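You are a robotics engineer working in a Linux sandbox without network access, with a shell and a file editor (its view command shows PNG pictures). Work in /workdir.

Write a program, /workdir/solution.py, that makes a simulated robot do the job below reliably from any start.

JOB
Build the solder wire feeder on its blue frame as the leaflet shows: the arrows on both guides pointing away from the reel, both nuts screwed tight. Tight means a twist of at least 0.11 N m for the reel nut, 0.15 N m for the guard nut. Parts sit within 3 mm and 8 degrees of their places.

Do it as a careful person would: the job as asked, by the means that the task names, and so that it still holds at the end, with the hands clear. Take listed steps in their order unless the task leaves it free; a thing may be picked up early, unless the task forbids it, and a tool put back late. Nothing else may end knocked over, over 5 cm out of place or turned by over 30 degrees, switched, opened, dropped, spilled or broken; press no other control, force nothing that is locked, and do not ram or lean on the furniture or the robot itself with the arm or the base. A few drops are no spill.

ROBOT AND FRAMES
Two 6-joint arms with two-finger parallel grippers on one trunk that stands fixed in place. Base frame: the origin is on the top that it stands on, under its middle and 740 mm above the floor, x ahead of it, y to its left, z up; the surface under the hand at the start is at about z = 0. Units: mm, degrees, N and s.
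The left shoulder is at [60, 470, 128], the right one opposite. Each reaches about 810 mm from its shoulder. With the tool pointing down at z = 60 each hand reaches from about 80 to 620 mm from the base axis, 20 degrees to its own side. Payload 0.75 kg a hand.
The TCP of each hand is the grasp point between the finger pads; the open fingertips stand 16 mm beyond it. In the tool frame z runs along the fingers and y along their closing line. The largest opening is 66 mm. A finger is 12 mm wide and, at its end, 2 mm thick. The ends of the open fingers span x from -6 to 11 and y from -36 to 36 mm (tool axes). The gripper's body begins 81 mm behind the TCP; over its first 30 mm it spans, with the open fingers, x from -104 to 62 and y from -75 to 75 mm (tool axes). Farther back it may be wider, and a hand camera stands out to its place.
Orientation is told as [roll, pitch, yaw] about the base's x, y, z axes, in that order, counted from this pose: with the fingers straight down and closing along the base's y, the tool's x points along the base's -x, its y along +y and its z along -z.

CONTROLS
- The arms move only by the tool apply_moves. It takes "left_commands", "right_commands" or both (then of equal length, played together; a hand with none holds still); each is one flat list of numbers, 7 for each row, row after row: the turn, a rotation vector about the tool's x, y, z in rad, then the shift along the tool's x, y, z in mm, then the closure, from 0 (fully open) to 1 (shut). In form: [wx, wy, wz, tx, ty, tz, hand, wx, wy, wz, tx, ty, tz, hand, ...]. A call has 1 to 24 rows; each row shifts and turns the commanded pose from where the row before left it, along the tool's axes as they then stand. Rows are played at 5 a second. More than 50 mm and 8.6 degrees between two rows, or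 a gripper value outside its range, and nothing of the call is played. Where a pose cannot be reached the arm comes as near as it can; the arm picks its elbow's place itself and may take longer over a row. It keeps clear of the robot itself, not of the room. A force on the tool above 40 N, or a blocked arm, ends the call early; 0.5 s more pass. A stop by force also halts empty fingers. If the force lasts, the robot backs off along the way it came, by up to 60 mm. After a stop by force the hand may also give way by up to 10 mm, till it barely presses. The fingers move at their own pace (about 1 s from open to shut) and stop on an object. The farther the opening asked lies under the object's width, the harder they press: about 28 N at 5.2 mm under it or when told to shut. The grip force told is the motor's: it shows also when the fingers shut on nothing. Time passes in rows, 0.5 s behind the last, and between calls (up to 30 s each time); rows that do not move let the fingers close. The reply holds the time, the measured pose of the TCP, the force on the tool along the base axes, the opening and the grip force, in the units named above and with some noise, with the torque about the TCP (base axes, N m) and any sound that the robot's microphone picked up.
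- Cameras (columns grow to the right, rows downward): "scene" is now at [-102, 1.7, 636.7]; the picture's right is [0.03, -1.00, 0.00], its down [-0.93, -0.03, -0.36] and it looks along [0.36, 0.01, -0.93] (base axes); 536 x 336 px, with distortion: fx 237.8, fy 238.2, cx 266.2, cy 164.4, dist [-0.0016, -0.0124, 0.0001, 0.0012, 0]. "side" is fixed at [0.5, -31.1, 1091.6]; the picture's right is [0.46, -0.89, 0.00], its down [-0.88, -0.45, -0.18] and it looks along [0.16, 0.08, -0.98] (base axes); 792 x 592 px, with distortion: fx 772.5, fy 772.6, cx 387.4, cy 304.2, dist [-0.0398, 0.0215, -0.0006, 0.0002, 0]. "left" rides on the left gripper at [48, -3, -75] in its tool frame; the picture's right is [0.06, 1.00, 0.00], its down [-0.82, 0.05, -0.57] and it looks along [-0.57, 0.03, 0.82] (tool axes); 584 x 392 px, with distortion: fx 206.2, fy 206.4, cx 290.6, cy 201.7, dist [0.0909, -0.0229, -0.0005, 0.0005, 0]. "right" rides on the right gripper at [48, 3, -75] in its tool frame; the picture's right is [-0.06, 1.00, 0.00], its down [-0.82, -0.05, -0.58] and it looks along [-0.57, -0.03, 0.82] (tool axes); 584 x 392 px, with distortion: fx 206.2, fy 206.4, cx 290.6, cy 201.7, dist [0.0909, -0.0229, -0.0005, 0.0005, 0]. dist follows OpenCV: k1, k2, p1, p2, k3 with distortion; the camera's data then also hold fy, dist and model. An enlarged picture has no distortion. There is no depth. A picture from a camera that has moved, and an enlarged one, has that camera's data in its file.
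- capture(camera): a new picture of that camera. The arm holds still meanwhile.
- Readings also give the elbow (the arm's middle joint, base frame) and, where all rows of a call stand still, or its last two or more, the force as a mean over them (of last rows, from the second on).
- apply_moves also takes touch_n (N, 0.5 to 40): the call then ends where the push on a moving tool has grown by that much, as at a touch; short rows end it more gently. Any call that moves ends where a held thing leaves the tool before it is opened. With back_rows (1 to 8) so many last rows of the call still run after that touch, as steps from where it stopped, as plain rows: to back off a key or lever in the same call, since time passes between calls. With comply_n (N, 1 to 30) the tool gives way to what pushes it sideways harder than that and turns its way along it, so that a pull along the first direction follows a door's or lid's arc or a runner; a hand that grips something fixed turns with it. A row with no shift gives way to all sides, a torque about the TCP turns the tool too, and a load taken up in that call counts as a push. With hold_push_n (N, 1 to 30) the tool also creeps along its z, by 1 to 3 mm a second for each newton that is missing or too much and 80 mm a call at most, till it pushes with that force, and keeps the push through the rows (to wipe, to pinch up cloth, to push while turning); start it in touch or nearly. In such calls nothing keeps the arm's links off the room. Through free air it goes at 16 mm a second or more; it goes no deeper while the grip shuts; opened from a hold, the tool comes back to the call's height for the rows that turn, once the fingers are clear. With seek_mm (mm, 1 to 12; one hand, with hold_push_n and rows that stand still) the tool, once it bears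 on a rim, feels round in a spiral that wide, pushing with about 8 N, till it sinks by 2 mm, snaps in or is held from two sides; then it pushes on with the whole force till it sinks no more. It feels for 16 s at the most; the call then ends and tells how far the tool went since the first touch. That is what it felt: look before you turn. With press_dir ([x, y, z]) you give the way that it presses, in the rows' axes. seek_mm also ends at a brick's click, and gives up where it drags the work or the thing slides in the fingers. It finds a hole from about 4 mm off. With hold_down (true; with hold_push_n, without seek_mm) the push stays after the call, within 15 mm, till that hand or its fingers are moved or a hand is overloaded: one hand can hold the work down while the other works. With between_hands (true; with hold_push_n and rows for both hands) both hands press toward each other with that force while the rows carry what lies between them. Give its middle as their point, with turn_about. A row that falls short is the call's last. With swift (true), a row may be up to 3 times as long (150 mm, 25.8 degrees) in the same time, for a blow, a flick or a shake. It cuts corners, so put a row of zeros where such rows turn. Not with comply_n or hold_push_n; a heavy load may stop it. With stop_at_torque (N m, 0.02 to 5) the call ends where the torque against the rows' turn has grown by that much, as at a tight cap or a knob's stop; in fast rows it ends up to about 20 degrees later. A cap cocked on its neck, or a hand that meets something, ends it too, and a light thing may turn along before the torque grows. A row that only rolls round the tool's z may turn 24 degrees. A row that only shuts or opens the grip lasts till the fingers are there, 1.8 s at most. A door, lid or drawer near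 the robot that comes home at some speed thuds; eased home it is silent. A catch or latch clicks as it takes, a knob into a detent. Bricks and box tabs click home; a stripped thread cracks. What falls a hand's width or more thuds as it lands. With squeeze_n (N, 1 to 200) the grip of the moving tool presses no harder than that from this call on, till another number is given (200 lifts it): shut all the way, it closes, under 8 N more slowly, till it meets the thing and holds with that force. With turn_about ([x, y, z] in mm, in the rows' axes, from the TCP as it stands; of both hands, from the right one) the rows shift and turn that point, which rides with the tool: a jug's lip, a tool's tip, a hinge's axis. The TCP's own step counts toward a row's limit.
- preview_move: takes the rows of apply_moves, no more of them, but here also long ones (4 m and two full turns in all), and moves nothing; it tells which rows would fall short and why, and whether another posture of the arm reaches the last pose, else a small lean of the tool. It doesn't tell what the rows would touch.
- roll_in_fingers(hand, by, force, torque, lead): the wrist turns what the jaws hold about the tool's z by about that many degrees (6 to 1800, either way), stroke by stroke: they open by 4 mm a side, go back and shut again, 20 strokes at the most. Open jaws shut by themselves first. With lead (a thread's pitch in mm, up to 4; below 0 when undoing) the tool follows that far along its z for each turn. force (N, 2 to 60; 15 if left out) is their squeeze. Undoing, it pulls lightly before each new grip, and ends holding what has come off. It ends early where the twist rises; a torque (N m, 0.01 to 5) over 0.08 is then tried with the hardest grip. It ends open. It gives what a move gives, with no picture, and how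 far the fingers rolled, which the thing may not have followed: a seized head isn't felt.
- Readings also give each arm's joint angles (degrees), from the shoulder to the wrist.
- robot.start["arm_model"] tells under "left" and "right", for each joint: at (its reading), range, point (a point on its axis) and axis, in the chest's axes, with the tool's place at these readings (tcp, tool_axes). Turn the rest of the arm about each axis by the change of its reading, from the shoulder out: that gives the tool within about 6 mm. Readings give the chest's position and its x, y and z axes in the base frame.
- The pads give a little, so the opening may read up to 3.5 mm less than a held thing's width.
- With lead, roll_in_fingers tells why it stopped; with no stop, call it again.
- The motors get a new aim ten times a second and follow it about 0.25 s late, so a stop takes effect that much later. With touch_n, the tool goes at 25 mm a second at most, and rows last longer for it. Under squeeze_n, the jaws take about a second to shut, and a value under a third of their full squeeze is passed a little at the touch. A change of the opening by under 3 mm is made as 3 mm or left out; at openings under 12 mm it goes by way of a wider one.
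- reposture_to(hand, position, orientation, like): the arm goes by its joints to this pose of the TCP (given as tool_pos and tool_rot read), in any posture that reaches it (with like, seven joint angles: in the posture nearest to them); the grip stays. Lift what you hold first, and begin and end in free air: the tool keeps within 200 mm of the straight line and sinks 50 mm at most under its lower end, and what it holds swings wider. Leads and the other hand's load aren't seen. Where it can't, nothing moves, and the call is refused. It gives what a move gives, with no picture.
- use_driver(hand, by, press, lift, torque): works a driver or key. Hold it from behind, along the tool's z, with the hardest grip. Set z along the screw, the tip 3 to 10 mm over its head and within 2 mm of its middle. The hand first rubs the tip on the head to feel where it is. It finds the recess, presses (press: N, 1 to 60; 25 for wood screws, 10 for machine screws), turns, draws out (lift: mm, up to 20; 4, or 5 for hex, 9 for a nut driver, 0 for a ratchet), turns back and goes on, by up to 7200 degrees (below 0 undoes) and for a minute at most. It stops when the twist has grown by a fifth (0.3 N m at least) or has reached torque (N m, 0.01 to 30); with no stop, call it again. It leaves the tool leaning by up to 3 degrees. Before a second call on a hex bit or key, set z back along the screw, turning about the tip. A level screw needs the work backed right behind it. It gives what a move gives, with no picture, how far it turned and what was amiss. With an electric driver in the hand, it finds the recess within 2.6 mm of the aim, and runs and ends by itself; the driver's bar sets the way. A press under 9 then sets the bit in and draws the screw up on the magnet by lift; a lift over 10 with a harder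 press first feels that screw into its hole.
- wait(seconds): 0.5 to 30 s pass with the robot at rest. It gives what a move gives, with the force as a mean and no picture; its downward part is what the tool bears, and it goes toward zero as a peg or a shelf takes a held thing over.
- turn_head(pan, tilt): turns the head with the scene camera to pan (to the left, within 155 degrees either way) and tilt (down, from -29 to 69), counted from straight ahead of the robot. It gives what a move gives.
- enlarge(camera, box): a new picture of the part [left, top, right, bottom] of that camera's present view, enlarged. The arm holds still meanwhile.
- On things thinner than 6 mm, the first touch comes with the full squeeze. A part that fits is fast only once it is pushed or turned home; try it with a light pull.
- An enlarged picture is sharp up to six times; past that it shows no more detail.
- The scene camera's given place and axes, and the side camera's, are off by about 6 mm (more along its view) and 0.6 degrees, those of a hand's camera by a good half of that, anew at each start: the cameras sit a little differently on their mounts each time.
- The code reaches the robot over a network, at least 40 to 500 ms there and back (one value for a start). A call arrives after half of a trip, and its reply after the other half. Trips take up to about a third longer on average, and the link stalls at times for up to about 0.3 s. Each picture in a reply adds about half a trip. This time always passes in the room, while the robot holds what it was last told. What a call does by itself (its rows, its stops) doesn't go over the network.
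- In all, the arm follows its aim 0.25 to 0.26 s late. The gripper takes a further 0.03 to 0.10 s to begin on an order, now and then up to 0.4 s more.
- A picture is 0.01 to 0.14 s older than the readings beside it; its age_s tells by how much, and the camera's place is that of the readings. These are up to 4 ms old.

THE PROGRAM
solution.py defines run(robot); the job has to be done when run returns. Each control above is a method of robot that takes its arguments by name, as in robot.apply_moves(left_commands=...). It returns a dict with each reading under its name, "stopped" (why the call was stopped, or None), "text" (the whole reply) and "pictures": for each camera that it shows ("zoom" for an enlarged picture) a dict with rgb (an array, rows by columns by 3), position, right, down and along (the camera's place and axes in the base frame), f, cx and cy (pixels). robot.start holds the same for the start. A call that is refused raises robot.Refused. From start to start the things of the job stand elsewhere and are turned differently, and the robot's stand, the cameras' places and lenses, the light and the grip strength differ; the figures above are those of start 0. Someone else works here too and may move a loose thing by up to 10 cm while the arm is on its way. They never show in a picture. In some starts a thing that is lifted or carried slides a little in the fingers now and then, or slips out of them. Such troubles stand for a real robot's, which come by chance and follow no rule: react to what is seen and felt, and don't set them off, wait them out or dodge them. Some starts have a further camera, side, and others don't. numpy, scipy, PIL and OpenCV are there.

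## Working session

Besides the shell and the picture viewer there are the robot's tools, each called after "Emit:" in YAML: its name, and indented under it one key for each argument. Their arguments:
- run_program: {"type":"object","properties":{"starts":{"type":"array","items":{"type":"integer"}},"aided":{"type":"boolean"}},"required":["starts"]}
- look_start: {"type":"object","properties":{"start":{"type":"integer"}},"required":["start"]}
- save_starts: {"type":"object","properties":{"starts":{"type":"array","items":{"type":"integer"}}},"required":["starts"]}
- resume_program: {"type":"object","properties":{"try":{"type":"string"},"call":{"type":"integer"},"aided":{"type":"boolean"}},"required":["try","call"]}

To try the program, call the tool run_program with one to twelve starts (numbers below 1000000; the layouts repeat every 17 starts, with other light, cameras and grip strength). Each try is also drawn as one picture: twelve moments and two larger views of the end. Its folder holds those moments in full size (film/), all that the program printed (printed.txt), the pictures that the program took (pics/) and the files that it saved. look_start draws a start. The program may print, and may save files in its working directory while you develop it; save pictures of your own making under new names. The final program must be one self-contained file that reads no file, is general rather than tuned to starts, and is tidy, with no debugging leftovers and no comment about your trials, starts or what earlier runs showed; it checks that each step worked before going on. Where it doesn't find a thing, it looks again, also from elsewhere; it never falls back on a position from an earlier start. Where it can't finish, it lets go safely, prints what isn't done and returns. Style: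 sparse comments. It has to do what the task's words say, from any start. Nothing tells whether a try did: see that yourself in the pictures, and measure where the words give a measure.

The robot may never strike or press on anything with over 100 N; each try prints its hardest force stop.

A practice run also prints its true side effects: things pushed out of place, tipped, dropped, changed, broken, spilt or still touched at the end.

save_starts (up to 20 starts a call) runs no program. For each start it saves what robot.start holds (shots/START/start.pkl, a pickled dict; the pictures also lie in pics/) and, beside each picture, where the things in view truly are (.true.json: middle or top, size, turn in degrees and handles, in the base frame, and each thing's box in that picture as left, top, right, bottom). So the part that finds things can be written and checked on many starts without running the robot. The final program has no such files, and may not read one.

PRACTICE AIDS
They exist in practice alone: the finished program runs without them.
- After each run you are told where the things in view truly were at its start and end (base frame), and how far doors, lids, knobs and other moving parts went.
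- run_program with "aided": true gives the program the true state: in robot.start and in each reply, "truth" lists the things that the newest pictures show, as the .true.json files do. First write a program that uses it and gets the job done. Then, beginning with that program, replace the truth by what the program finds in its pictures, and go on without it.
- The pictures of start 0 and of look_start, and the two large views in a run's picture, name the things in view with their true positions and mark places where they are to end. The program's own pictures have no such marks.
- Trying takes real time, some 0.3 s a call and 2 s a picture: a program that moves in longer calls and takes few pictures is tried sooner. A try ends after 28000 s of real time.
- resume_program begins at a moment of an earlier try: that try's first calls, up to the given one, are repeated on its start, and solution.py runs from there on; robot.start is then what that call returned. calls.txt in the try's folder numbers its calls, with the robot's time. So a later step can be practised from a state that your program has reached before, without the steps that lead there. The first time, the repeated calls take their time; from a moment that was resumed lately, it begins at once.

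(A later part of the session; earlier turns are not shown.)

```bash
cd /workdir; cat src/d_parts.py src/e_find.py src/g_room.py
```

```text
# ---------------------------------------------------------------- what to know of each thing

class Kind:
    """A thing to find. period: the turn after which it looks alike (0 round, 180 but for its arrow)."""

    def __init__(self, name, shape, key, period=0, patches=None):
        self.name, self.shape, self.key, self.period = name, shape, key, period
        self.patches = patches or [shape.solid(0)]
        body = np.vstack(self.patches)
        low, high = body.min(0), body.max(0)
        self.middle = np.r_[(low + high)[:2] / 2, 0]
        self.size = norm(body[:, :2] - self.middle[:2]).max()
        self.blob = 0.2 * np.sqrt(np.prod((high - low)[:2])) + 2
        self.face = high[2]
        self.height = shape.points[:, 2].max()
        self.turns = [turn(z=a) for a in {0: range(0, 360, 15), 60: range(0, 360, 60)}.get(period, [0])]

    def spread(self, across, up, tilt, yaw):
        return [across, across, up, tilt, tilt, yaw if self.period else 0.01]

    def alike(self, T, near):
        """The pose that looks the same as T and is turned most nearly like near."""
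        off = yaw_of(inv(T) @ near)
        return T @ turn(z={0: off, 60: off - wrap(off, 60)}.get(self.period, 0))

    def differs(self, T, old):
        change = twist(inv(old) @ self.alike(T, old))
        return norm(change[:2]) > 10 or abs(change[5]) > 20

    def arrow(self, view, T):
        """How clearly a guide's arrow points along its x: 0.2 at best, below 0 if it points the other way."""
        if self.period != 180:
            return 0.0
        spots = np.array([[-2.7, -2.7, 28], [-2.7, 2.7, 28], [2.7, -2.7, 28], [2.7, 2.7, 28]])
        light = np.log(view.sample(view.smooth, view.pixels(apply(T, spots))[None])[0].max(-1) + 10)
        return float(np.clip(0.5 * (light[2:].mean() - light[:2].mean()), -0.2, 0.2))

    def fitted(self, seat, entry, grasps, spare=(), torque=0.0):
        """Its seat on the frame, how far above that it meets its pin, and the grasps to fit it or only to move it."""
        self.seat, self.entry, self.torque, self.grasps = shift(*seat), entry, torque, grasps
        leaning = [g._replace(tool=g.tool @ shift(z=TIP - 3) @ turn(y=lean) @ shift(z=1.5 - TIP), cost=g.cost + 6)
                   for g in (*grasps, *spare) for lean in (-22, 22)]
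        self.all_grasps = [*grasps, *spare, *leaning]
        return self


Grasp = collections.namedtuple("Grasp", "tool width cost")


def pinch(width, x, y, tips, yaws=(0,), cost=0.0, inset=2.5):
    """Grasps with the middle of the fingertips at x, y and tips in the part's frame."""
    return [Grasp(shift(x, y, tips + TIP) @ turn(z=yaw) @ DOWN @ shift(-inset), width, cost) for yaw in yaws]


BOTH_WAYS, CROSSWISE = (0, 180), (90, 270)
GUIDE_GRASPS = pinch(30, 0, 0, 13, BOTH_WAYS), [g for y in (-11, 11) for g in pinch(16, 0, y, 21, CROSSWISE, 8)]
BASE = Kind("frame", FRAME, lambda t: t.tinted(-118, 22, 0.25), 360)
PARTS = [
    Kind("pinch lever", LEVER, lambda t: t.tinted(76, 13, 0.4), 360, [LEVER.solid(0), LEVER.solid(1)])
    .fitted((38, 38, 0), 19, pinch(40.5, -4, -11.25, 4.5, BOTH_WAYS, -18) + pinch(20, -4, -21.5, 4, CROSSWISE, 8),
            pinch(18, -26, 0, 4, BOTH_WAYS, 6) + pinch(18, 33, 0, 4, BOTH_WAYS, 10)),
    Kind("pinch roller", PINCH_ROLLER, lambda t: t.tinted(4, 20, 0.4))
    .fitted((34, 14.8, 10), 16, pinch(26, 0, 0, 5, inset=2)),
    Kind("drive roller", DRIVE_ROLLER, lambda t: t.tinted(77, 12, 0.4) * (0.6 + 0.4 * band(t.chroma, 0, 1.2, 0.2)), 60)
    .fitted((34, -11.4, 10), 15.5, pinch(26, 0, 0, 5, (0, 20, 40), inset=2)),
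    Kind("inlet guide", INLET, lambda t: t.bright(), 180, [rect(-8, 8, -15, 15, 28)])
    .fitted((-8, 2, 0), 11, *GUIDE_GRASPS),
    Kind("outlet guide", OUTLET, lambda t: t.tinted(158, 25, 0.45), 180)
    .fitted((76, 1.5, 0), 11, *GUIDE_GRASPS),
    Kind("roller guard", GUARD, lambda t: np.maximum(t.tinted(45, 22, 0.2, 1.0), 0.6 * t.bright()), 360,
         [rect(-38, 38, -9, 9, 14), GUARD.solid(1)])
    .fitted((38, -45, 30), 26, pinch(18, 4, 0, 6.5, BOTH_WAYS), [g for x in (-25, 25) for g in pinch(18, x, 0, 6.5, BOTH_WAYS, 5)]),
    Kind("guard nut", GUARD_NUT, lambda t: t.tinted(82, 12, 0.5) * (0.6 + 0.4 * band(t.chroma, 1.15, 9, 0.2)))
    .fitted((34, -45, 44), 12, pinch(25.4, 0, 0, 8, inset=0), torque=0.15),
    Kind("cork brake disc", CORK, lambda t: t.tinted(59, 12, 0.3, 0.9), 0, [ring(0, 0, 11, 21)])
    .fitted((-66, 22, 0), 59.3, pinch(42, 0, 0, 3.5, inset=2)),
    Kind("wire reel", REEL, lambda t: t.tinted(42, 16, 0.6))
    .fitted((-66, 22, 11), 48.3, pinch(54, 0, 0, 22, inset=2)),
    Kind("reel nut", REEL_NUT, lambda t: t.dark())
    .fitted((-66, 22, 47), 12.3, pinch(33.4, 0, 0, 7.5, inset=0), torque=0.11),
]


# ---------------------------------------------------------------- finding things

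def band(x, low, high, soft):
    return np.clip(np.minimum(x - low, high - x) / soft + 0.5, 0, 1)


class Tones:
    """Hue, chroma and local brightness of a picture, balanced on the grey bench."""

    def __init__(self, view, hidden=None):
        self.view = view
        self.clear = np.ones(view.rgb.shape[:2], np.float32) if hidden is None else 1 - hidden.astype(np.float32)
        log = np.log(view.smooth + 10)
        light = log.mean(-1)
        tint = log - light[..., None]
        grey = (norm(tint) < 0.25) & (light > np.log(60)) & (self.clear > 0)
        if grey.sum() < 100:
            grey[:] = True
        log = log - np.median(tint[grey], axis=0)
        red, yellow = log[..., 0] - log[..., 1], log[..., 1] - log[..., 2]
        self.hue, self.chroma = np.degrees(np.arctan2(yellow, red)), np.hypot(red, yellow)
        bench = np.median(light[grey])
        filled = np.where((self.clear > 0) & (self.chroma < 0.3) & (light > bench - 0.5), light, bench)
        window = int(np.clip(55 * view.f[0] / view.pose[2, 3], 10, 120)) * 2 + 1
        self.light = light - cv2.medianBlur((filled * 45).astype(np.uint8), window) / np.float32(45)

    def tinted(self, hue, width, low, high=9):
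        return band(wrap(self.hue - hue), -width, width, 8) * band(self.chroma, low, high, 0.4 * low)

    def dark(self):
        return band(self.light, -9, -0.5, 0.3) * band(self.chroma, -1, 0.3, 0.1)

    def bright(self):
        return band(self.light, 0.12, 9, 0.16) * band(self.chroma, -1, 0.25, 0.1)


def flatten(view, image, z, centre, half, cell):
    """The picture laid on the level plane at z: a square map with x along its columns and y along its rows."""
    steps = np.arange(-half, half + 1) * cell
    x, y = np.meshgrid(centre[0] + steps, centre[1] + steps)
    uv = view.pixels(np.stack([x, y, np.full_like(x, z)], -1))
    return view.sample(image.astype(np.float32), uv) * view.inside(uv)


def stencil(kind, T, eye, z, half, cell):
    """The outline of the coloured patches, as flatten would show it, and a rim round it."""
    inner = np.zeros((2 * half + 1,) * 2, np.uint8)
    for patch in kind.patches:
        X = apply(T, patch)
        flat = (eye + (X - eye) * ((z - eye[2]) / (X[:, 2:] - eye[2])) - apply(T, kind.middle))[:, :2] / cell + half
        cv2.fillConvexPoly(inner, cv2.convexHull((flat * 16).astype(np.int32)), 1, shift=4)
    rim = cv2.dilate(inner, np.ones((3, 3), np.uint8), iterations=int(6 / cell)) - inner
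    return inner.astype(np.float32), rim.astype(np.float32)


def search(kind, tones, centre, radius, others=(), allowed=lambda p: True):
    """The thing's likely poses within radius of centre and at its height, as (quality, pose), the best first."""
    view, cell = tones.view, 1.5 if kind.size < 100 else 3.0
    z, eye = centre[2] + kind.face, view.pose[:3, 3]
    half, play = int((kind.size + 12) / cell) + 6, int((0.5 * kind.size + 8) / cell)
    whole = int(radius / cell) + half + play
    clear = flatten(view, tones.clear, z, centre, whole, cell)
    key = flatten(view, kind.key(tones), z, centre, whole, cell) * clear
    sigma = kind.blob / cell
    blobs = cv2.GaussianBlur(key, (0, 0), sigma) - cv2.GaussianBlur(key, (0, 0), 2 * sigma)
    peaks = np.argwhere((blobs >= cv2.dilate(blobs, np.ones((int(2 * sigma) + 3,) * 2))) & (blobs > 0.05))
    peaks = [p for p in peaks if norm(p - whole) * cell < radius and allowed(centre[:2] + (p[::-1] - whole) * cell)]
    matches = []
    for row, col in sorted(peaks, key=lambda p: -blobs[tuple(p)])[:16]:
        window = np.s_[row - half - play:row + half + play + 1, col - half - play:col + half + play + 1]
        middle = shift(*(centre[:2] + (np.array([col, row]) - whole) * cell), centre[2])
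        tries = []
        for yaw in range(0, kind.period, 6 if kind.size > 30 else 12) if kind.period > 60 else [0]:
            T = middle @ turn(z=yaw) @ shift(*-kind.middle)
            inner, rim = (cv2.matchTemplate(key[window], m, cv2.TM_CCORR)
                          / np.maximum(cv2.matchTemplate(clear[window], m, cv2.TM_CCORR), 0.6 * m.sum())
                          for m in stencil(kind, T, eye, z, half, cell))
            _, match, _, at = cv2.minMaxLoc(inner - rim)
            tries.append((match, shift(*(np.array(at) - play) * cell) @ T))
        matches += [t for k, t in enumerate(tries) if t[0] >= max(tries[k - 1][0], tries[(k + 1) % len(tries)][0], 0.15)]

    def rated(match, T):
        T = shift(z=centre[2] - T[2, 3]) @ T
        fit = Fit(kind.shape, [view], T, kind.spread(8, 5, 1, 12), others=others, reach=(4, 2, 1))
        return (fit.score + 0.4 * match + kind.arrow(view, fit.pose)) * (fit.count > 20), fit.pose, match

    turns = {60: [0, 15, 30, 45], 180: [0, 180]}.get(kind.period, [0])
    found = [rated(m, T @ turn(z=yaw)) for m, T in sorted(matches, key=lambda m: -m[0])[:10] for yaw in turns]
    for steps in (ring(0, 0, 0, 16, 4) if kind.size > 45 else [], ring(0, 0, 0, 4, 6)):
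        for _, T, match in sorted(found, key=lambda f: -f[0])[:2]:
            found += [rated(match, T @ shift(*step)) for step in steps]
    return [f[:2] for f in sorted(found, key=lambda f: -f[0])]


def find_leaflet(view):
    """The pose of the leaflet's lower edge: where a wide stretch of fine print begins."""
    grey = np.log(view.smooth.mean(-1) + 10)
    lines = cv2.morphologyEx(grey, cv2.MORPH_BLACKHAT, np.ones((7, 7), np.uint8)) > 0.12
    half, cell, centre = 110, 4.0, np.array([450.0, 0.0])
    busy = flatten(view, cv2.GaussianBlur(cv2.dilate(lines.astype(np.float32), np.ones((5, 5))), (0, 0), 2), 0, centre, half, cell)
    best = (0, None)
    for yaw in range(-24, 25, 2):
        turned = cv2.warpAffine(busy, cv2.getRotationMatrix2D((half, half), yaw, 1), busy.shape)
        across = cv2.blur(turned, (1, 105))
        edge = np.roll(cv2.blur(across, (3, 1)), -1, 1) - np.roll(cv2.blur(across, (9, 1)), 5, 1)
        deep = np.roll(cv2.blur(across, (31, 1)), -15, 1)
        _, merit, _, at = cv2.minMaxLoc((edge * deep)[:, 40:-40])
        if merit > best[0]:
            best = (merit, shift(*centre) @ turn(z=yaw) @ shift((at[0] + 40 - half) * cell, (at[1] - half) * cell))
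    return best


# ---------------------------------------------------------------- what stands where

class Room:
    def __init__(self, robot, arms):
        self.robot, self.arms = robot, arms
        self.frame = self.leaflet = None
        self.loose, self.glimpsed = {}, {}
        self.seated = []
        self.absent = []
        self.head_error = np.eye(4)

    def panorama(self):
        """The head camera's view, put together from nine enlarged pictures."""
        whole = self.robot.capture(camera="scene")["pictures"]["scene"]
        height, width = whole["rgb"].shape[:2]
        wide = {key: whole[key] for key in ("position", "right", "down", "along")}
        wide.update({key: 3 * whole[key] for key in ("f", "cx", "cy")}, rgb=np.zeros((3 * height, 3 * width, 3), np.uint8))
        for j, i in itertools.product(range(3), repeat=2):
            box = [i * width // 3, j * height // 3, (i + 1) * width // 3, (j + 1) * height // 3]
            tile = self.robot.enlarge(camera="scene", box=box)["pictures"]["zoom"]
            k = wide["f"] / tile["f"]
            warp = np.array([[k, 0, wide["cx"] - k * tile["cx"]], [0, k, wide["cy"] - k * tile["cy"]]])
            cv2.warpAffine(np.asarray(tile["rgb"], np.uint8), warp, (3 * width, 3 * height), wide["rgb"],
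                           cv2.INTER_LINEAR, cv2.BORDER_TRANSPARENT)
        view = View(wide)
        view.pose = self.head_error @ view.pose
        return view

    def on_bench(self, p):
        reach = min(norm(p - arm.shoulder[:2]) for arm in self.arms)
        if self.leaflet is not None:
            x, y, _ = apply(inv(self.leaflet), [*p, 0])
            if x > 10 and abs(y) < 215 + 0.3 * x:
                return False
        return 100 < reach < 680 and p[0] > -120 and abs(p[1]) < 680 and norm(p) > 55

    def survey(self):
        """Finds the frame and the loose parts with the head camera."""
        self.robot.turn_head(pan=0, tilt=69)
        view = self.panorama()
        if self.leaflet is None:
            merit, leaflet = find_leaflet(view)
            self.leaflet = leaflet if merit > 0.08 else None
        if self.frame is None:
            finds = search(BASE, Tones(view), np.array([250, 0, PLATE_Z]), 720, allowed=self.on_bench)
            self.frame = upright(finds[0][1], PLATE_Z) if finds and finds[0][0] > 0.6 else None
        built = [] if self.frame is None else [(shape, T, 3) for shape, T, _ in [(FRAME, self.frame, 0), *self.mounted(self.frame)]]
        tones = Tones(view, hidden_by(view, built) if built else None)
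        finds = [(quality, kind, upright(T, 0)) for kind in PARTS if kind not in self.seated
                 for quality, T in search(kind, tones, np.array([250.0, 0, 0]), 720, built, self.on_bench)]
        found = {}
        for quality, kind, T in sorted(finds, key=lambda f: -f[0]):
            taken = [*found.values(), *(P for other, P in self.absent if other is kind)]
            if quality > 0.72 and kind not in found and all(norm(P[:2, 3] - T[:2, 3]) > 20 for P in taken):
                found[kind] = T
                if kind not in self.loose or all(kind.differs(T, old[kind]) for old in (self.loose, self.glimpsed) if kind in old):
                    self.loose[kind] = T
                    LOG(f"survey {kind.name} {quality:.2f} {T[:3, 3].round()} {yaw_of(T):.0f}")  # dev
        self.glimpsed = found
        LOG("unseen", [k.name for k in PARTS if k not in found and k not in self.seated])  # dev
        SHOW("survey", [view], [(kind.shape, T, []) for kind, T in found.items()])  # dev

    def correct_head(self, step):
        """Allows for the head camera's error, once a hand has shown it."""
        self.head_error = step @ self.head_error
        self.loose, self.glimpsed = ({kind: step @ T for kind, T in known.items()} for known in (self.loose, self.glimpsed))
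        if self.leaflet is not None:
            self.leaflet = step @ self.leaflet

    def forget(self, kind):
        """Notes that a part is not where it was thought to be."""
        self.absent.append((kind, self.loose.pop(kind)))

    def parts(self, without=None):
        placed = [*self.loose.items(), *((kind, self.frame @ kind.seat) for kind in self.seated)]
        return [(kind, T) for kind, T in placed if kind is not without]

    def mounted(self, frame, without=None):
        """The seated parts, as things that hide others."""
        return [(kind.shape, frame @ kind.seat, 0.8) for kind in self.seated if kind is not without]

    def solids(self, without=None):
        """The things whose places are well known, and the leaflet, as shapes with their poses."""
        known = [(kind.shape, T) for kind, T in self.parts(without)] + [(FRAME, self.frame)] * (self.frame is not None)
        return known + [(MAST, np.eye(4))], [(LEAFLET, self.leaflet)] * (self.leaflet is not None)

    def obstacles(self, without=None):
        return [np.vstack([apply(T, shape.skin) for shape, T in group] + [np.zeros((0, 3))]) for group in self.solids(without)]

    def top(self, X, without):
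        """The height of the tallest thing on the bench near the points X; small things are taken to lie anywhere."""
        near = [(shape, T) for shape, T in self.solids(without)[0] if shape.distance(apply(inv(T), X) * [1, 1, 0]) < 25]
        return max([20] + [apply(T, shape.points)[:, 2].max() for shape, T in near])

    def free_space(self, without):
        """A function that tells how far points on the bench lie from whatever stands there."""
        corner, cell = np.array([-100.0, -700.0]), 2.0
        free = np.zeros((700, 300), np.uint8)
        free[60:-60, 30:-30] = 1
        outlines = [apply(T, shape.points) for shape, T in self.solids(without)[0]]
        outlines += [ring(*arm.shoulder, 110) for arm in self.arms]
        if self.leaflet is not None:
            outlines.append(apply(self.leaflet, rect(-15, 300, -230, 230, 0)))
        for X in outlines:
            cv2.fillConvexPoly(free, cv2.convexHull(((X[:, :2] - corner) / cell).astype(np.int32)), 0)
        distance = cv2.distanceTransform(free, cv2.DIST_L2, 5) * cell

        def room(X):
            col, row = np.clip((X[..., :2] - corner) / cell, 0, [299, 699]).astype(int).T
            return distance[row, col]

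        return room


def clearance(tool, gap, obstacles):
    """The room round the gripper in mm; the leaflet is less surely known and counts as nearer."""
    room = np.inf
    for points, doubt in zip(obstacles, (0, 10)):
        X = apply(inv(tool), points[norm(points - apply(tool, [0, 0, -90])) < 200])
        room = min(room, fingers(round(gap)).distance(X) - doubt, WRIST.distance(X) - doubt - 3)
    lowest = apply(tool, WRIST.points)[:, 2].min()
    return min(room, lowest - 3)


# ---------------------------------------------------------------- planning

Carry = collections.namedtuple("Carry", "cost arm grasp pick put final")


class Planner:
    def __init__(self, room):
        self.room = room

    def route(self, arm, q):
        """A clear way at travelling height to the motor angles q."""
        obstacles = self.room.obstacles(arm.load)
        start = arm.joints_for(arm.raised(arm.tool), arm.q + arm.offsets)
        start = arm.q if start is None else start
        ways = [[q]]
        for radius, z, roll in itertools.product((330, 260), (TRAVEL_Z + 20, 260), (start[5], q[5])):
            swing = np.radians(-arm.side * (start[0] + q[0]) / 2)
            via = arm.joints_for(shift(*arm.shoulder[:2] + radius * np.array([np.cos(swing), np.sin(swing)]), z) @ DOWN)
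            ways += [[np.r_[via[:5], roll], q]] if via is not None else []
        best = (-np.inf, None)
        for way in ways:
            path = [p for a, b in zip([start] + way, way) for p in arm.path(a, b, 28 if arm.load else 45)]
            rooms = [clearance(arm.chain.forward(p + arm.offsets), arm.gap, obstacles) for p in [start] + path]
            best = max(best, (min(rooms), path), key=lambda b: b[0])
            if min(rooms) >= min(15, rooms[0], rooms[-1]):
                break
        path = self.lowered(arm, [start] + best[1], obstacles) if arm.load else [start] + best[1]
        return (arm.path(arm.q, path[0]) if arm.tool[2, 3] < TRAVEL_Z - 8 else []) + path[1:]

    def lowered(self, arm, path, obstacles):
        """The same way, but with the load as near to the bench as the things on it allow."""
        def clear(tool):
            load = apply(tool @ arm.held, arm.load.shape.skin)
            return (norm(tool[:2, 3] - arm.shoulder[:2]) > 200 and load[:, 2].min() > self.room.top(load, arm.load) + 18
                    and clearance(tool, arm.gap, obstacles) > 20)

        poses = [arm.chain.forward(q + arm.offsets) for q in path]
        drops = np.array([next((d for d in (90, 75, 60, 45, 30) if clear(shift(z=-d) @ T)), 0) for T in poses])
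        drops[0] *= arm.tool[2, 3] < TRAVEL_Z - 8
        apart = np.abs(np.arange(len(path))[:, None] - np.arange(len(path)))
        drops = (drops + 25 * np.maximum(apart - 1, 0)).min(1)
        return [arm.chain.inverse(shift(z=-d) @ T, q) - arm.offsets for d, T, q in zip(drops, poses, path)]

    def vantage(self, arm, point, distance, roll, aside=(0, 0)):
        """A clear pose of the hand from which its camera sees the point, the wrist rolled as near to roll as may be."""
        obstacles = self.room.obstacles(arm.load)
        options = []
        for yaw in range(0, 360, 20):
            wanted = shift(*point) @ shift(*aside) @ turn(z=yaw) @ DOWN @ shift(-0.2 * distance, 0, -distance)
            tool = arm.raised(wanted)
            q = arm.joints_for(tool)
            if q is not None:
                cramped = max(20 - clearance(tool, arm.gap, obstacles), 0)
                options.append((abs(q[5] - roll) + 2 * norm(tool[:3, 3] - wanted[:3, 3]) + 10 * cramped, yaw, tool))
        if not options:
            raise Trouble(f"the {arm.hand} arm can't reach")
        return min(options)[2]

    @staticmethod
    def cost(arm, tool, width, obstacles, rise=45.0):
        """How awkward it is to come down to a pose of the gripper from that far above; infinite if it can't be had."""
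        above = shift(z=rise) @ tool
        wrist = apply(above, [0, 0, -arm.chain.hand_length]) - arm.shoulder
        slack = arm.chain.stretch - norm(wrist)
        out = tool[:2, 3] - arm.shoulder[:2]
        radial = np.r_[out / norm(out), 0]
        nearest = 135 + 42 * min(abs(tool[:3, 1] @ radial) / 0.8, 1) + 57 * tool[:3, 2] @ radial - 0.3 * (tool[2, 3] - 18)
        q = arm.joints_for(tool) if slack > 10 and norm(out) > nearest - 12 else None
        if q is None or abs(q[5]) > 162 or arm.joints_for(arm.raised(tool), q + arm.offsets) is None:
            return np.inf
        room = min(clearance(T, width + 4, obstacles) for T in (tool, shift(z=20) @ tool, above, arm.raised(above)))
        return (60 / (max(room, 0) + 1.5) + 10 * max(-room, 0) + (q[5] / 110) ** 2
                + max(70 - slack, 0) ** 2 / 400 + max(nearest + 20 - norm(out), 0) / 2)

    def holds(self, kind, part, takers, obstacles, rise=45.0, extra=lambda tool: 0.0):
        """For each arm and grasp, the few best turns of a part at that pose, as (cost, pose)."""
        found = []
        for arm, grasp in takers:
            poses = [part @ t for t in kind.turns]
            rated = [(self.cost(arm, T @ grasp.tool, grasp.width, obstacles, rise) + extra(T @ grasp.tool), T) for T in poses]
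            found.append(sorted((r for r in rated if r[0] < np.inf), key=lambda r: r[0])[:8])
        return found

    def blindness(self, tool):
        """Grows as the camera stands off the frame's middle, where it sees less of it."""
        x, y, _ = apply(inv(self.room.frame) @ tool, [60, 0, 0])
        return np.hypot(0.6 * x, y) / 30

    def carries(self, kind):
        """Ways to take a part to its seat, or to a place from which that is easier; the best first."""
        obstacles = self.room.obstacles(kind)
        fitters = list(itertools.product(self.room.arms, kind.grasps))
        puts = self.holds(kind, self.room.frame @ kind.seat, fitters, obstacles, kind.entry + 12, self.blindness)
        picks = self.holds(kind, self.room.loose[kind], fitters, obstacles)
        direct = [Carry(a + b + grasp.cost + abs(yaw_of(inv(pick) @ put)) / 200, arm, grasp, pick, put, True)
                  for (arm, grasp), here, there in zip(fitters, picks, puts) for (a, pick), (b, put) in itertools.product(here, there)]
        direct.sort(key=lambda carry: carry.cost)
        yield from (carry for carry in direct if carry.cost < 25)

        movers = list(itertools.product(self.room.arms, kind.all_grasps))
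        picks = self.holds(kind, self.room.loose[kind], movers, obstacles)
        movers = sorted(((here[0][0] + mover[1].cost, mover, here) for mover, here in zip(movers, picks) if here), key=lambda m: m[0])
        fitters = [(there[0][0] + fitter[1].cost, fitter) for fitter, there in zip(fitters, puts) if there]
        options = [carry for carry in direct if carry.cost >= 25]
        for arm in self.room.arms:
            mine = [m for m in movers if m[1][0] is arm][:4]
            for T, places in self.places(kind, [m[1] for m in mine], obstacles, {fitter[0] for _, fitter in fitters}) if mine and fitters else []:
                again = self.holds(kind, T, [fitter for _, fitter in fitters], obstacles)
                rest = min((c + here[0][0] for (c, _), here in zip(fitters, again) if here), default=np.inf)
                options += [Carry(a + grasp.cost + there[0][0] + rest + 4, arm, grasp, pick, there[0][1], False)
                            for (_, (_, grasp), here), there in zip(mine, places) if there and rest < np.inf for a, pick in here[:3]]
        yield from sorted(options, key=lambda carry: carry.cost)

    def places(self, kind, movers, obstacles, takers):
        """Free poses of a part on the bench, within reach of its mover and of a taker, each with the mover's holds."""
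        mover = movers[0][0]
        room = self.room.free_space(kind)
        spots = np.array(list(itertools.product(range(0, 440, 10), range(-400, 401, 10))), float)
        reach = [norm(spots - arm.shoulder[:2]) for arm in (mover, *takers)]
        far = np.maximum(reach[0], np.min(reach[1:], axis=0))
        merit = (np.minimum(room(spots) - kind.size, 50) - 0.5 * np.maximum(far - 530, 0)
                 - np.maximum(260 - np.min(reach, axis=0), 0) - 0.02 * norm(spots - mover.tool[:2, 3]))
        merit[(far > 610) | (room(spots) < 15)] = -np.inf
        for _ in range(6):
            if merit.max() == -np.inf:
                return
            spot = spots[merit.argmax()]
            merit[norm(spots - spot) < 35] = -np.inf
            for yaw in range(0, 360, 30) if kind.period > 60 else [0]:
                T = shift(*spot) @ turn(z=yaw) @ shift(*-kind.middle)
                if room(apply(T, kind.shape.skin)).min() > 12:
                    yield T, self.holds(kind, T, movers, obstacles, 35)
```

```bash
cd /workdir; cat src/f_arm.py; cat tools/build.py tools/dev.py tools/lg.sh tools/ed.py; cat /tmp/smoke.py; ls exp runs shots
```

```text
# ---------------------------------------------------------------- arms

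JOINTS = [0, 1, 3, 4, 5, 6]
OPEN = 66.0
TRAVEL_Z = 150.0
FRICTION = np.array([0.22, 0.55, 0.45, 0.08, 0.05, 0.2])


class Trouble(Exception):
    """A step did not work."""


class Chain:
    """An arm's six moving joints."""

    def __init__(self, start, hand):
        model = start["arm_model"][hand]
        chest = pose(start["chest position"], Rotation.from_matrix(np.transpose(start["chest axes"])).as_matrix())
        self.rest = np.array(model["at"])[JOINTS]
        self.limits = np.array(model["range"])[JOINTS]
        self.points = apply(chest, model["point"])[JOINTS]
        self.axes = np.array(model["axis"])[JOINTS] @ chest[:3, :3].T
        self.axes /= norm(self.axes)[:, None]
        self.tool = chest @ pose(model["tcp"], Rotation.from_matrix(np.transpose(model["tool_axes"])).as_matrix())
        self.stretch = norm(self.points[2] - self.points[1]) + norm(self.points[4] - self.points[2])
        self.hand_length = norm(self.tool[:3, 3] - self.points[4])

    def walk(self, q):
        """The tool's pose, and each joint's point and axis."""
        T, points, axes = np.eye(4), [], []
        turns = Rotation.from_rotvec(self.axes * np.radians(q - self.rest)[:, None]).as_matrix()
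        for point, axis, R in zip(self.points, self.axes, turns):
            points.append(apply(T, point))
            axes.append(T[:3, :3] @ axis)
            T = T @ pose(point - R @ point, R)
        return T @ self.tool, np.array(points), np.array(axes)

    def forward(self, q):
        return self.walk(q)[0]

    def inverse(self, goal, q):
        q = np.array(q, float)
        for _ in range(40):
            T, points, axes = self.walk(q)
            miss = np.r_[goal[:3, 3] - T[:3, 3], 3 * twist(goal @ inv(T))[3:]]
            if np.abs(miss).max() < 1e-3:
                break
            J = np.vstack([np.radians(np.cross(axes, T[:3, 3] - points)).T, 3 * axes.T])
            step = np.linalg.solve(J.T @ J + 1e-3 * np.eye(6), J.T @ miss)
            q += step * min(1, 25 / np.abs(step).max())
        return q


class Arm:
    """One arm. Poses are true ones: the joints' offsets and the camera's mount are allowed for."""

    def __init__(self, robot, hand):
        self.robot, self.hand = robot, hand
        self.side = 1 if hand == "left" else -1
        self.chain = Chain(robot.start, hand)
        self.shoulder = self.chain.points[1]
        self.offsets = np.zeros(6)
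        self.bias = np.array([0, -0.6, -0.6, 0, 0, 0])
        self.closure = 0.0
        self.calibrated = False
        self.load = self.grasp = self.held = None
        self.sureness = self.held_gap = 0.0
        self.drift = np.zeros(3)
        self.note(robot.start)
        self.aim = self.read
        self.lens = View(robot.start["pictures"][hand])
        self.given_mount = self.mount = pose((48, -3 * self.side, -75), (inv(self.read) @ self.lens.pose)[:3, :3])
        self.drift = (self.lens.pose @ inv(self.mount) - self.read)[:3, 3]

    def note(self, reply):
        """Takes in a reply's readings; drift is by how much they lie off the places told with the pictures."""
        self.read = pose(reply[self.hand + "_tool_pos"] + self.drift) @ turn(*reply[self.hand + "_tool_rot"]) @ DOWN
        self.q = self.chain.inverse(self.read, np.array(reply[self.hand + "_joint angles"])[JOINTS])
        self.gap = reply[self.hand + "_finger_gap"]
        self.force = np.array(reply[self.hand + "_contact_force"], float)
        self.torque = reply[self.hand + "_torque"][2]
        self.stopped = reply["stopped"]

    @property
    def tool(self):
        return self.chain.forward(self.q + self.offsets)

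    @property
    def rolled(self):
        return -self.side * self.q[5]

    def joints_for(self, goal, near=None):
        """Motor angles that put the tool at goal, or None if it is out of reach."""
        if near is None:
            dx, dy = goal[:2, 3] - self.shoulder[:2]
            swing = -self.side * np.degrees(np.arctan2(dy, dx))
            near = [swing, 15, 70, 0, 90, wrap(swing + self.side * yaw_of(goal @ DOWN))]
        q = self.chain.inverse(goal, near) - self.offsets
        within = np.all((q > self.chain.limits[:, 0] + 4) & (q < self.chain.limits[:, 1] - 4))
        return q if within and norm(self.chain.forward(q + self.offsets)[:3, 3] - goal[:3, 3]) < 0.1 else None

    def raised(self, T, z=TRAVEL_Z):
        """The pose lifted to travelling height, and drawn in if the arm would be stretched there."""
        T = shift(z=max(z - T[2, 3], 0)) @ T
        wrist = apply(T, [0, 0, -self.chain.hand_length]) - self.shoulder
        over = norm(wrist[:2]) - np.sqrt((self.chain.stretch - 18) ** 2 - wrist[2] ** 2)
        return shift(*-wrist[:2] / norm(wrist[:2]) * max(over, 0)) @ T

    def path(self, q0, q1, step=45.0):
        """Motor angles along a path that is straight in height, distance and bearing from the shoulder."""
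        ends = [self.chain.forward(q + self.offsets) for q in (q0, q1)]
        a, b = (complex(*(T[:2, 3] - self.shoulder[:2])) for T in ends)
        swing = np.angle(b / a)
        length = norm(np.array([abs(b) - abs(a), swing * max(abs(a), abs(b)), ends[1][2, 3] - ends[0][2, 3]]))
        change = q1 - q0
        angle = np.hypot(change[5] - change[0], norm(twist(ends[1] @ inv(ends[0]) @ turn(z=-yaw_of(ends[1] @ inv(ends[0]))))[3:]))
        out = []
        count = int(max(length / step, angle / 7.5)) + 1
        for t in np.arange(1, count + 1) / count:
            q = q0 + t * change + self.offsets
            T = self.chain.forward(q)
            at = (abs(a) + t * (abs(b) - abs(a))) * np.exp(1j * (np.angle(a) + t * swing))
            T[:3, 3] = [self.shoulder[0] + at.real, self.shoulder[1] + at.imag, ends[0][2, 3] * (1 - t) + ends[1][2, 3] * t]
            out.append(self.chain.inverse(T, q) - self.offsets)
        return out

    def send(self, rows, **options):
        """Plays rows of turn and shift; False if the call was stopped."""
        for k in range(0, len(rows), 24):
            batch = rows[k:k + 24]
            commands = [float(x) for d in batch for x in (*np.radians(d[3:]), *d[:3], self.closure)]
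            self.note(self.robot.apply_moves(**{self.hand + "_commands": commands}, **options))
            self.aim = functools.reduce(np.matmul, map(untwist, batch), self.aim)
            if self.stopped:
                LOG('STOP', self.stopped[:130], twist(inv(self.aim) @ self.read).round(1))  # dev
                self.aim = self.read
            if self.load and (self.gap < self.held_gap - 5 or "left the tool" in (self.stopped or "")):
                kind, self.load = self.load, None
                LOG('LOST', self.tool[:3, 3].round(), self.gap)  # dev
                raise Trouble(f"the {kind.name} slipped out of the fingers")
            if self.stopped:
                return False
        return True

    def reposture(self, position, **options):
        """Goes by the joints to a position, the fingers straight down; this also sets the aim exactly."""
        self.note(self.robot.reposture_to(hand=self.hand, position=[float(x) for x in position], orientation=[0, 0, 0], **options))
        self.aim = self.read if self.stopped else shift(*position) @ DOWN

    def play(self, aims, **options):
        poses = [self.aim]
        for aim in aims:
            last = poses[-1]
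            d = twist(inv(last) @ aim)
            count = int(max(norm(d[:3]) / 49.5, norm(d[3:]) / 8.5)) + 1
            poses += [last @ untwist(d * k / count) for k in range(1, count + 1)]
        return self.send([twist(inv(a) @ b) for a, b in zip(poses, poses[1:])], **options)

    def roll(self, angle, step=23.5, **options):
        """Turns the wrist about the tool's z; clockwise, seen from above, for angles over 0."""
        count = int(abs(angle) / step) + 1
        return self.send([np.array([0, 0, 0, 0, 0, angle / count])] * count, **options)

    def follow(self, path, free=True, **options):
        """Runs along motor angles, each aimed past its goal by the joint's sag and friction."""
        aims, start, last = [], self.q, self.q
        command = self.chain.inverse(self.aim, self.q)
        for q in path:
            moving = np.abs(q - last) > 0.04
            command = np.where(moving, q + self.bias + FRICTION * np.sign(q - last), command)
            aims.append(self.chain.forward(command))
            last = np.where(moving, q, last)
        done = self.play(aims, **options)
        if done and free:
            self.bias += 0.7 * np.where(last != start, last - self.q, 0).clip(-1.5, 1.5)
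        return done

    def move(self, goal, step=45.0, free=True, **options):
        q = self.joints_for(goal, self.q + self.offsets)
        if q is None:
            raise Trouble(f"the {self.hand} arm can't reach")
        return self.follow(self.path(self.q, q, step), free, **options)

    def miss(self, goal):
        return twist(inv(goal) @ self.tool)

    def settle(self, goal, across=1.0, up=2.0, tries=5):
        """Moves through free air until the tool is that near to goal."""
        for _ in range(tries):
            if not self.move(goal):
                raise Trouble(f"the {self.hand} arm was stopped: {self.stopped}")
            miss = self.miss(goal)
            LOG(f"  settle {_ + 1} {miss.round(1)} F {self.force} z {self.tool[2, 3]:.1f}")  # dev
            if norm(miss[:2]) < across and abs(miss[2]) < up:
                break
        if norm(miss[:3]) > 8:
            raise Trouble(f"the {self.hand} arm does not get to its place")

    def sink(self, goal, step=6.0, press=3.0):
        """Goes down to goal in short steps, for as long as there is room; so the soft arm never presses hard."""
        slow = False
        for _ in range(24):
            height = self.tool[2, 3] - goal[2, 3]
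            aim = max(height - step - 2.5 * slow, -press)
            done = self.move(shift(z=aim) @ goal, 3.2, free=False)
            gain = height - (self.tool[2, 3] - goal[2, 3])
            LOG(f"  sink {height:.1f} -> {height - gain:.1f} F {self.force}")  # dev
            if not done or aim == -press or (slow and gain < 1.5):
                break
            slow = gain < 3

    def allows(self, path):
        """Whether the robot would go along these motor angles without falling short."""
        aims = [self.aim] + [self.chain.forward(q) for q in path[::-1][::len(path) // 23 + 1][::-1]]
        steps = [twist(inv(a) @ b) for a, b in zip(aims, aims[1:])]
        rows = [float(x) for d in steps for x in (*np.radians(d[3:]), *d[:3], self.closure)]
        reply = self.robot.preview_move(**{self.hand + "_commands": rows})
        if f"{self.hand} hand would fall short" in reply: LOG("preview", reply["text"][:400])  # dev
        return f"{self.hand} hand would fall short" not in reply

    def relax(self):
        """Aims at where the arm is, so that it stays there when nothing holds it any more."""
        self.play([self.chain.forward(self.q + self.bias)])

    def grip(self, gap, **options):
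        self.closure = float(np.clip(1 - gap / OPEN, 0, 1))
        self.play([self.aim], **options)

    def sighted(self, picture):
        view = View(picture)
        view.joints = self.chain.inverse(view.pose @ inv(self.given_mount), self.q)
        step = 0.15 * (view.pose @ inv(self.given_mount) - self.read)[:3, 3]
        self.drift, self.read = self.drift + step, shift(*step) @ self.read
        view.tool = self.chain.forward(view.joints + self.offsets)
        view.pose = view.tool @ self.mount
        view.fingers = (fingers(round(self.gap)), view.tool, 1.5)
        return view

    def look(self):
        return self.sighted(self.robot.capture(camera=self.hand)["pictures"][self.hand])

    def zoom(self, points, margin=8.0):
        """An enlarged picture of some points in the room."""
        self.lens.pose = self.tool @ self.mount
        uv = self.lens.pixels(points)
        room = margin * self.lens.f[0] / norm(np.mean(points, axis=0) - self.lens.pose[:3, 3])
        half = self.lens.size / 2 * np.clip(((np.ptp(uv, axis=0) + 2 * room) / self.lens.size).max(), 0.2, 0.98)
        middle = np.clip((uv.min(0) + uv.max(0)) / 2, half, self.lens.size - 1 - half)
        box = [int(x) for x in (*(middle - half), *(middle + half))]
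        return self.sighted(self.robot.enlarge(camera=self.hand, box=box)["pictures"]["zoom"])
import sys,glob
s=''.join(open(f).read() for f in sorted(glob.glob('/workdir/src/*.py')))
if 'final' in sys.argv: s=''.join(l for l in s.splitlines(True) if not l.rstrip().endswith('# dev'))
else: s+=open('/workdir/tools/devhooks.py').read()+''.join(open(f).read() for f in sys.argv[1:])
compile(s,'solution.py','exec'); open('/workdir/solution.py','w').write(s); print(len(s.splitlines()),'lines')
import sys,json,pickle,glob,os,time
sys.path.insert(0,'/workdir/tools')
for _f in sorted(glob.glob('/workdir/src/*.py')):
    exec(compile(open(_f).read(),_f,'exec'))
from PIL import Image
from mont import mont
np.set_printoptions(precision=2,suppress=True,linewidth=170)
def loadpic(path):
    path=path.replace('.png','')
    d=json.load(open(path+'.json')); d['rgb']=np.array(Image.open(path+'.png').convert('RGB')); return d
def loadview(path):
    v=View(loadpic(path)); v.name=path; return v
def draw(view,items,scale=2,crop=None):
    im=cv2.resize(view.rgb.astype(np.uint8),None,fx=scale,fy=scale,interpolation=cv2.INTER_CUBIC)
    for it in items:
        shape,T=it[:2]; oth=it[2] if len(it)>2 else ()
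        t=Trace(shape,T,view,oth,spacing=3.0)
        for (u,v),s in zip(t.uv,t.solid):
            cv2.circle(im,(int(((u+.5)*scale-.5)*16),int(((v+.5)*scale-.5)*16)),12,(0,255,0) if s>=0 else (255,0,255),-1,cv2.LINE_AA,4)
    if crop is not None: im=im[int(crop[1]*scale):int(crop[3]*scale),int(crop[0]*scale):int(crop[2]*scale)]
    return im
import importlib.util as _iu
class _PM: pass
pm={k:v for k,v in globals().items() if not k.startswith('__')}
exec(open('/workdir/tools/pmodels.py').read(),pm)
def mount_of(hand):
    s=1 if hand=='left' else -1
    R=np.array([[.06*s,.998,0],[-.817,.049*s,-.575],[-.574,.035*s,.818]]).T
    return pose((48,-3*s,-75),Rotation.from_matrix(R).as_matrix())
def bundle(model,P,free,groups,sched=(2,1.2,.8,.6,.5,.5),psig=3.0,verbose=True):
    """groups: dicts views,T,others,(spread,axes,prior)"""
    P=dict(P);P0=dict(P);nf=len(free)
    pts=lambda P: np.vstack([v for grp in model(P) for v,_ in grp])
    for mm in sched:
        sh=Shape(*model(P)); V0=sh.points
        dV=np.array([(pts({**P,k:P[k]+.01})-V0)/.01 for k in free]) if nf else np.zeros((0,)+V0.shape)
        for g in groups:
            g['tr']=[t for t in (Trace(sh,g['T'],v,g.get('others',())) for v in g['views']) if len(t.uv)>3]
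            for t in g['tr']:
                t.reach=float(np.clip(mm*np.median(t.px_per_mm),2,40)); t.search(t.reach*1.5)
                t.dl=dV[:,t.i]*(1-t.t[:,None])+dV[:,t.j]*t.t[:,None]
        for narrow in (.7,.5,.35):
            n=nf+6*len(groups);H=np.zeros((n,n));b=np.zeros(n)
            H[:nf,:nf]=np.eye(nf)/psig**2; b[:nf]=[(P0[k]-P[k])/psig**2 for k in free]
            for gi,g in enumerate(groups):
                ix=np.r_[np.arange(nf),nf+6*gi+np.arange(6)]
                g.setdefault('prior',g['T'].copy()); A=g['prior']
                S=1/np.square(np.array(g.get('spread',[20,20,20,10,10,10.])))
                H[ix[nf:],ix[nf:]]+=S; b[ix[nf:]]-=S*twist(inv(A)@g['T'])
                for t in g['tr']:
                    gap,merit=t.match(g['T'],max(t.reach*narrow,.8))
                    Jp=t.jacobian(g['T'],g['T'])
                    J=np.c_[np.einsum('knc,nc->nk',t.dl,Jp[:,:3]),Jp]
                    w=.25*merit*t.weight/(.3**2+(.12*t.px_per_mm)**2)
                    H[np.ix_(ix,ix)]+=J.T@(J*w[:,None]); b[ix]+=J.T@(w*gap)
            d=np.linalg.solve(H,b)
            for k,x in zip(free,d): P[k]+=x
            for gi,g in enumerate(groups):
                g['T']=g['T']@untwist(d[nf+6*gi:nf+6*gi+6])
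                for t in g['tr']: t.local=t.local+np.einsum('k,knc->nc',d[:nf],t.dl)
    sd=np.sqrt(np.diag(np.linalg.inv(H)))
    if verbose: print(' '.join(f'{k}={P[k]:.2f}({s:.2f})' for k,s in zip(free,sd)))
    return P
def truth_of(S):
    out={}
    for f in glob.glob(f'/workdir/shots/{S%17}/pics/000_*.true.json'):
        for t in json.load(open(f))['things']:
            o={'pinch lever':(0,-7.5),'inlet guide':(4,0),'outlet guide':(3,0),'roller guard':(0,33.5)}.get(t['name'],(0,0))
            out[t['name']]=shift(*t['centre'][:2],31.7 if t['name']=='feeder frame' else 0)@turn(z=t['yaw'])@shift(-o[0],-o[1],0)
    return out
def LOG(*a): print(*a)
def SHOW(*a): pass
def fits_of(run):
    out=[]
    with open(f'/workdir/runs/{run}/fits.pkl','rb') as f:
        while True:
            try: out.append(pickle.load(f))
            except EOFError: return out
def pics_of(run):
    """call number -> picture file"""
    calls=[l.split() for l in open(f'/workdir/runs/{run}/calls.txt')]
    ns=[int(c[0]) for c in calls if c[-1] in ('capture','enlarge')]
    fs=[f for f in sorted(glob.glob(f'/workdir/runs/{run}/pics/*.png'),key=lambda f:int(os.path.basename(f).split('_')[0])) if not os.path.basename(f).startswith('000')]
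    assert len(ns)==len(fs),(len(ns),len(fs))
    return dict(zip(ns,fs))
def views_of(run,rec,P=None):
    P=P or pics_of(run); ns=[n for n in P if n<=rec['n']][-len(rec['poses']):]
    vs=[loadview(P[n]) for n in ns]
    for v,T in zip(vs,rec['poses']): v.read=v.pose; v.pose=T; v.tool=rec['tool']
    return vs
#!/bin/bash
# lg.sh run [from-pattern] [grep -v pattern]
sed -n "/${2:-=====}/,\$p" /workdir/runs/$1/log.txt | grep -Ev "${3:-settle}" | sed 's/ sd \[[^]]*\]//; s/  */ /g; s/\[ /[/g; s/ \]/]/g; s/-0\.\([] ]\)/0\1/g; s/\.\([] ]\)/\1/g; s/ moved//; s/ n[0-9]* / /; s/ arrow 0.00//' | cut -c1-${W:-170}
def sub(path, old, new):
    path='/workdir/src/'+path; s=open(path).read()
    assert s.count(old)==1, (path, s.count(old), old[:70])
    open(path,'w').write(s.replace(old,new))
def between(path, start, end, new):
    path='/workdir/src/'+path; s=open(path).read()
    a=s.index(start); b=s.index(end,a) if end else len(s)
    open(path,'w').write(s[:a]+new+s[b:])
exec(open('/workdir/tools/dev.py').read())
def LOG(*a): print(*a)
def SHOW(*a): pass
class R:
    def preview_move(s,**k): return {}
for S in (9,0):
    r=R(); r.start=pickle.load(open(f'/workdir/shots/{S}/start.pkl','rb'))
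    job=Job(r); room=job.room; t=truth_of(S); room.frame=t['feeder frame']; room.loose={k:t[k.name] for k in PARTS}
    v=View(r.start['pictures']['scene']); t0=time.time()
    print('frame',[(round(q,2),T[:3,3].round()) for q,T in search(BASE,Tones(v),np.array([250,0,PLATE_Z]),720,allowed=room.on_bench)[:1]],time.time()-t0)
    for k in PARTS:
        for n in range(3):
            c=next(job.planner.carries(k)); a=c.arm
            a.q=a.joints_for(shift(z=20)@c.pick@c.grasp.tool); a.load=k; a.held=inv(c.grasp.tool); a.gap=c.grasp.width
            p=job.planner.route(a,a.joints_for(a.raised(c.put@c.grasp.tool)))
            if c.final: break
            room.loose[k]=c.put; a.load=None
        if k.torque:
            a.q=a.joints_for(c.put@c.grasp.tool); a.aim=a.tool; print(S,k.name,a.hand); job.sweep(a,k)
        a.load=None; del room.loose[k]; room.seated.append(k)
import pickle
f=open('/workdir/runs/024_start6/fits.pkl','rb'); recs=[]
try:
    while 1: recs.append(pickle.load(f))
except EOFError: pass
rec=[x for x in recs if x['n']==432][0]
v=loadview('/workdir/runs/024_start6/pics/432_right.png') if os.path.exists('/workdir/runs/024_start6/pics/432_right.png') else None
print(sorted(glob.glob('/workdir/runs/024_start6/pics/*right.png'))[20:40] if v is None else '')
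for p in sorted(glob.glob('/workdir/runs/024_start6/pics/4[0-9][0-9]_right.png')):
    v=loadview(p)
    if norm(v.pose[:3,3]-rec['poses'][0][:3,3])<15:
        v.pose=rec['poses'][0]; cov=[(fingers(66),rec['tool'],1.5)]
        t0=time.time(); fs=search(PARTS[5],Tones(v,hidden_by(v,cov)),rec['T'][0][:3,3]*[1,1,0],130,cov); print(p,[(round(q,2),T[:3,3].round()) for q,T in fs[:2]],time.time()-t0)
exp:
arm.py
base.py
e7.py
e8.py
kin.py
mast.py
mount4.pkl
mount6.pkl
mount7.py
near.py
near2.py
parts1.pkl
reach.py
screw1.py
screw2.py
screw3.py
slip1.py
undo.py

runs:
002_start7
003_start7
004_start4
005_start4
006_start0
006_start10
006_start13
007_start18
007_start19
007_start20
007_start21
007_start22
007_start23
007_start24
007_start25
007_start26
008_start18
009_start11
009_start14
009_start2
010_start2
011_start11
011_start14
012_start11
012_start14
013_start14
014_start14
015_start14
015_start2
015_start5
016_start5
017_start0
017_start1
017_start14
017_start2
017_start3
017_start5
018_start0
019_start1
020_start3
021_start3
022_start0
022_start1
022_start12
022_start2
022_start3
022_start5
023_start0
023_start1
023_start12
023_start3
024_start2
024_start6
024_start8
024_start9
025_start9
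026_start34
026_start38
026_start39
026_start41
026_start43
026_start44
026_start45
026_start46
026_start47
026_start48
026_start49
026_start50
027_start34
027_start38
027_start39
027_start41
027_start43
027_start44
027_start45
027_start46
027_start47
027_start48
027_start49
027_start50

shots:
0
1
10
11
12
13
14
15
16
2
3
4
5
6
7
8
9
```

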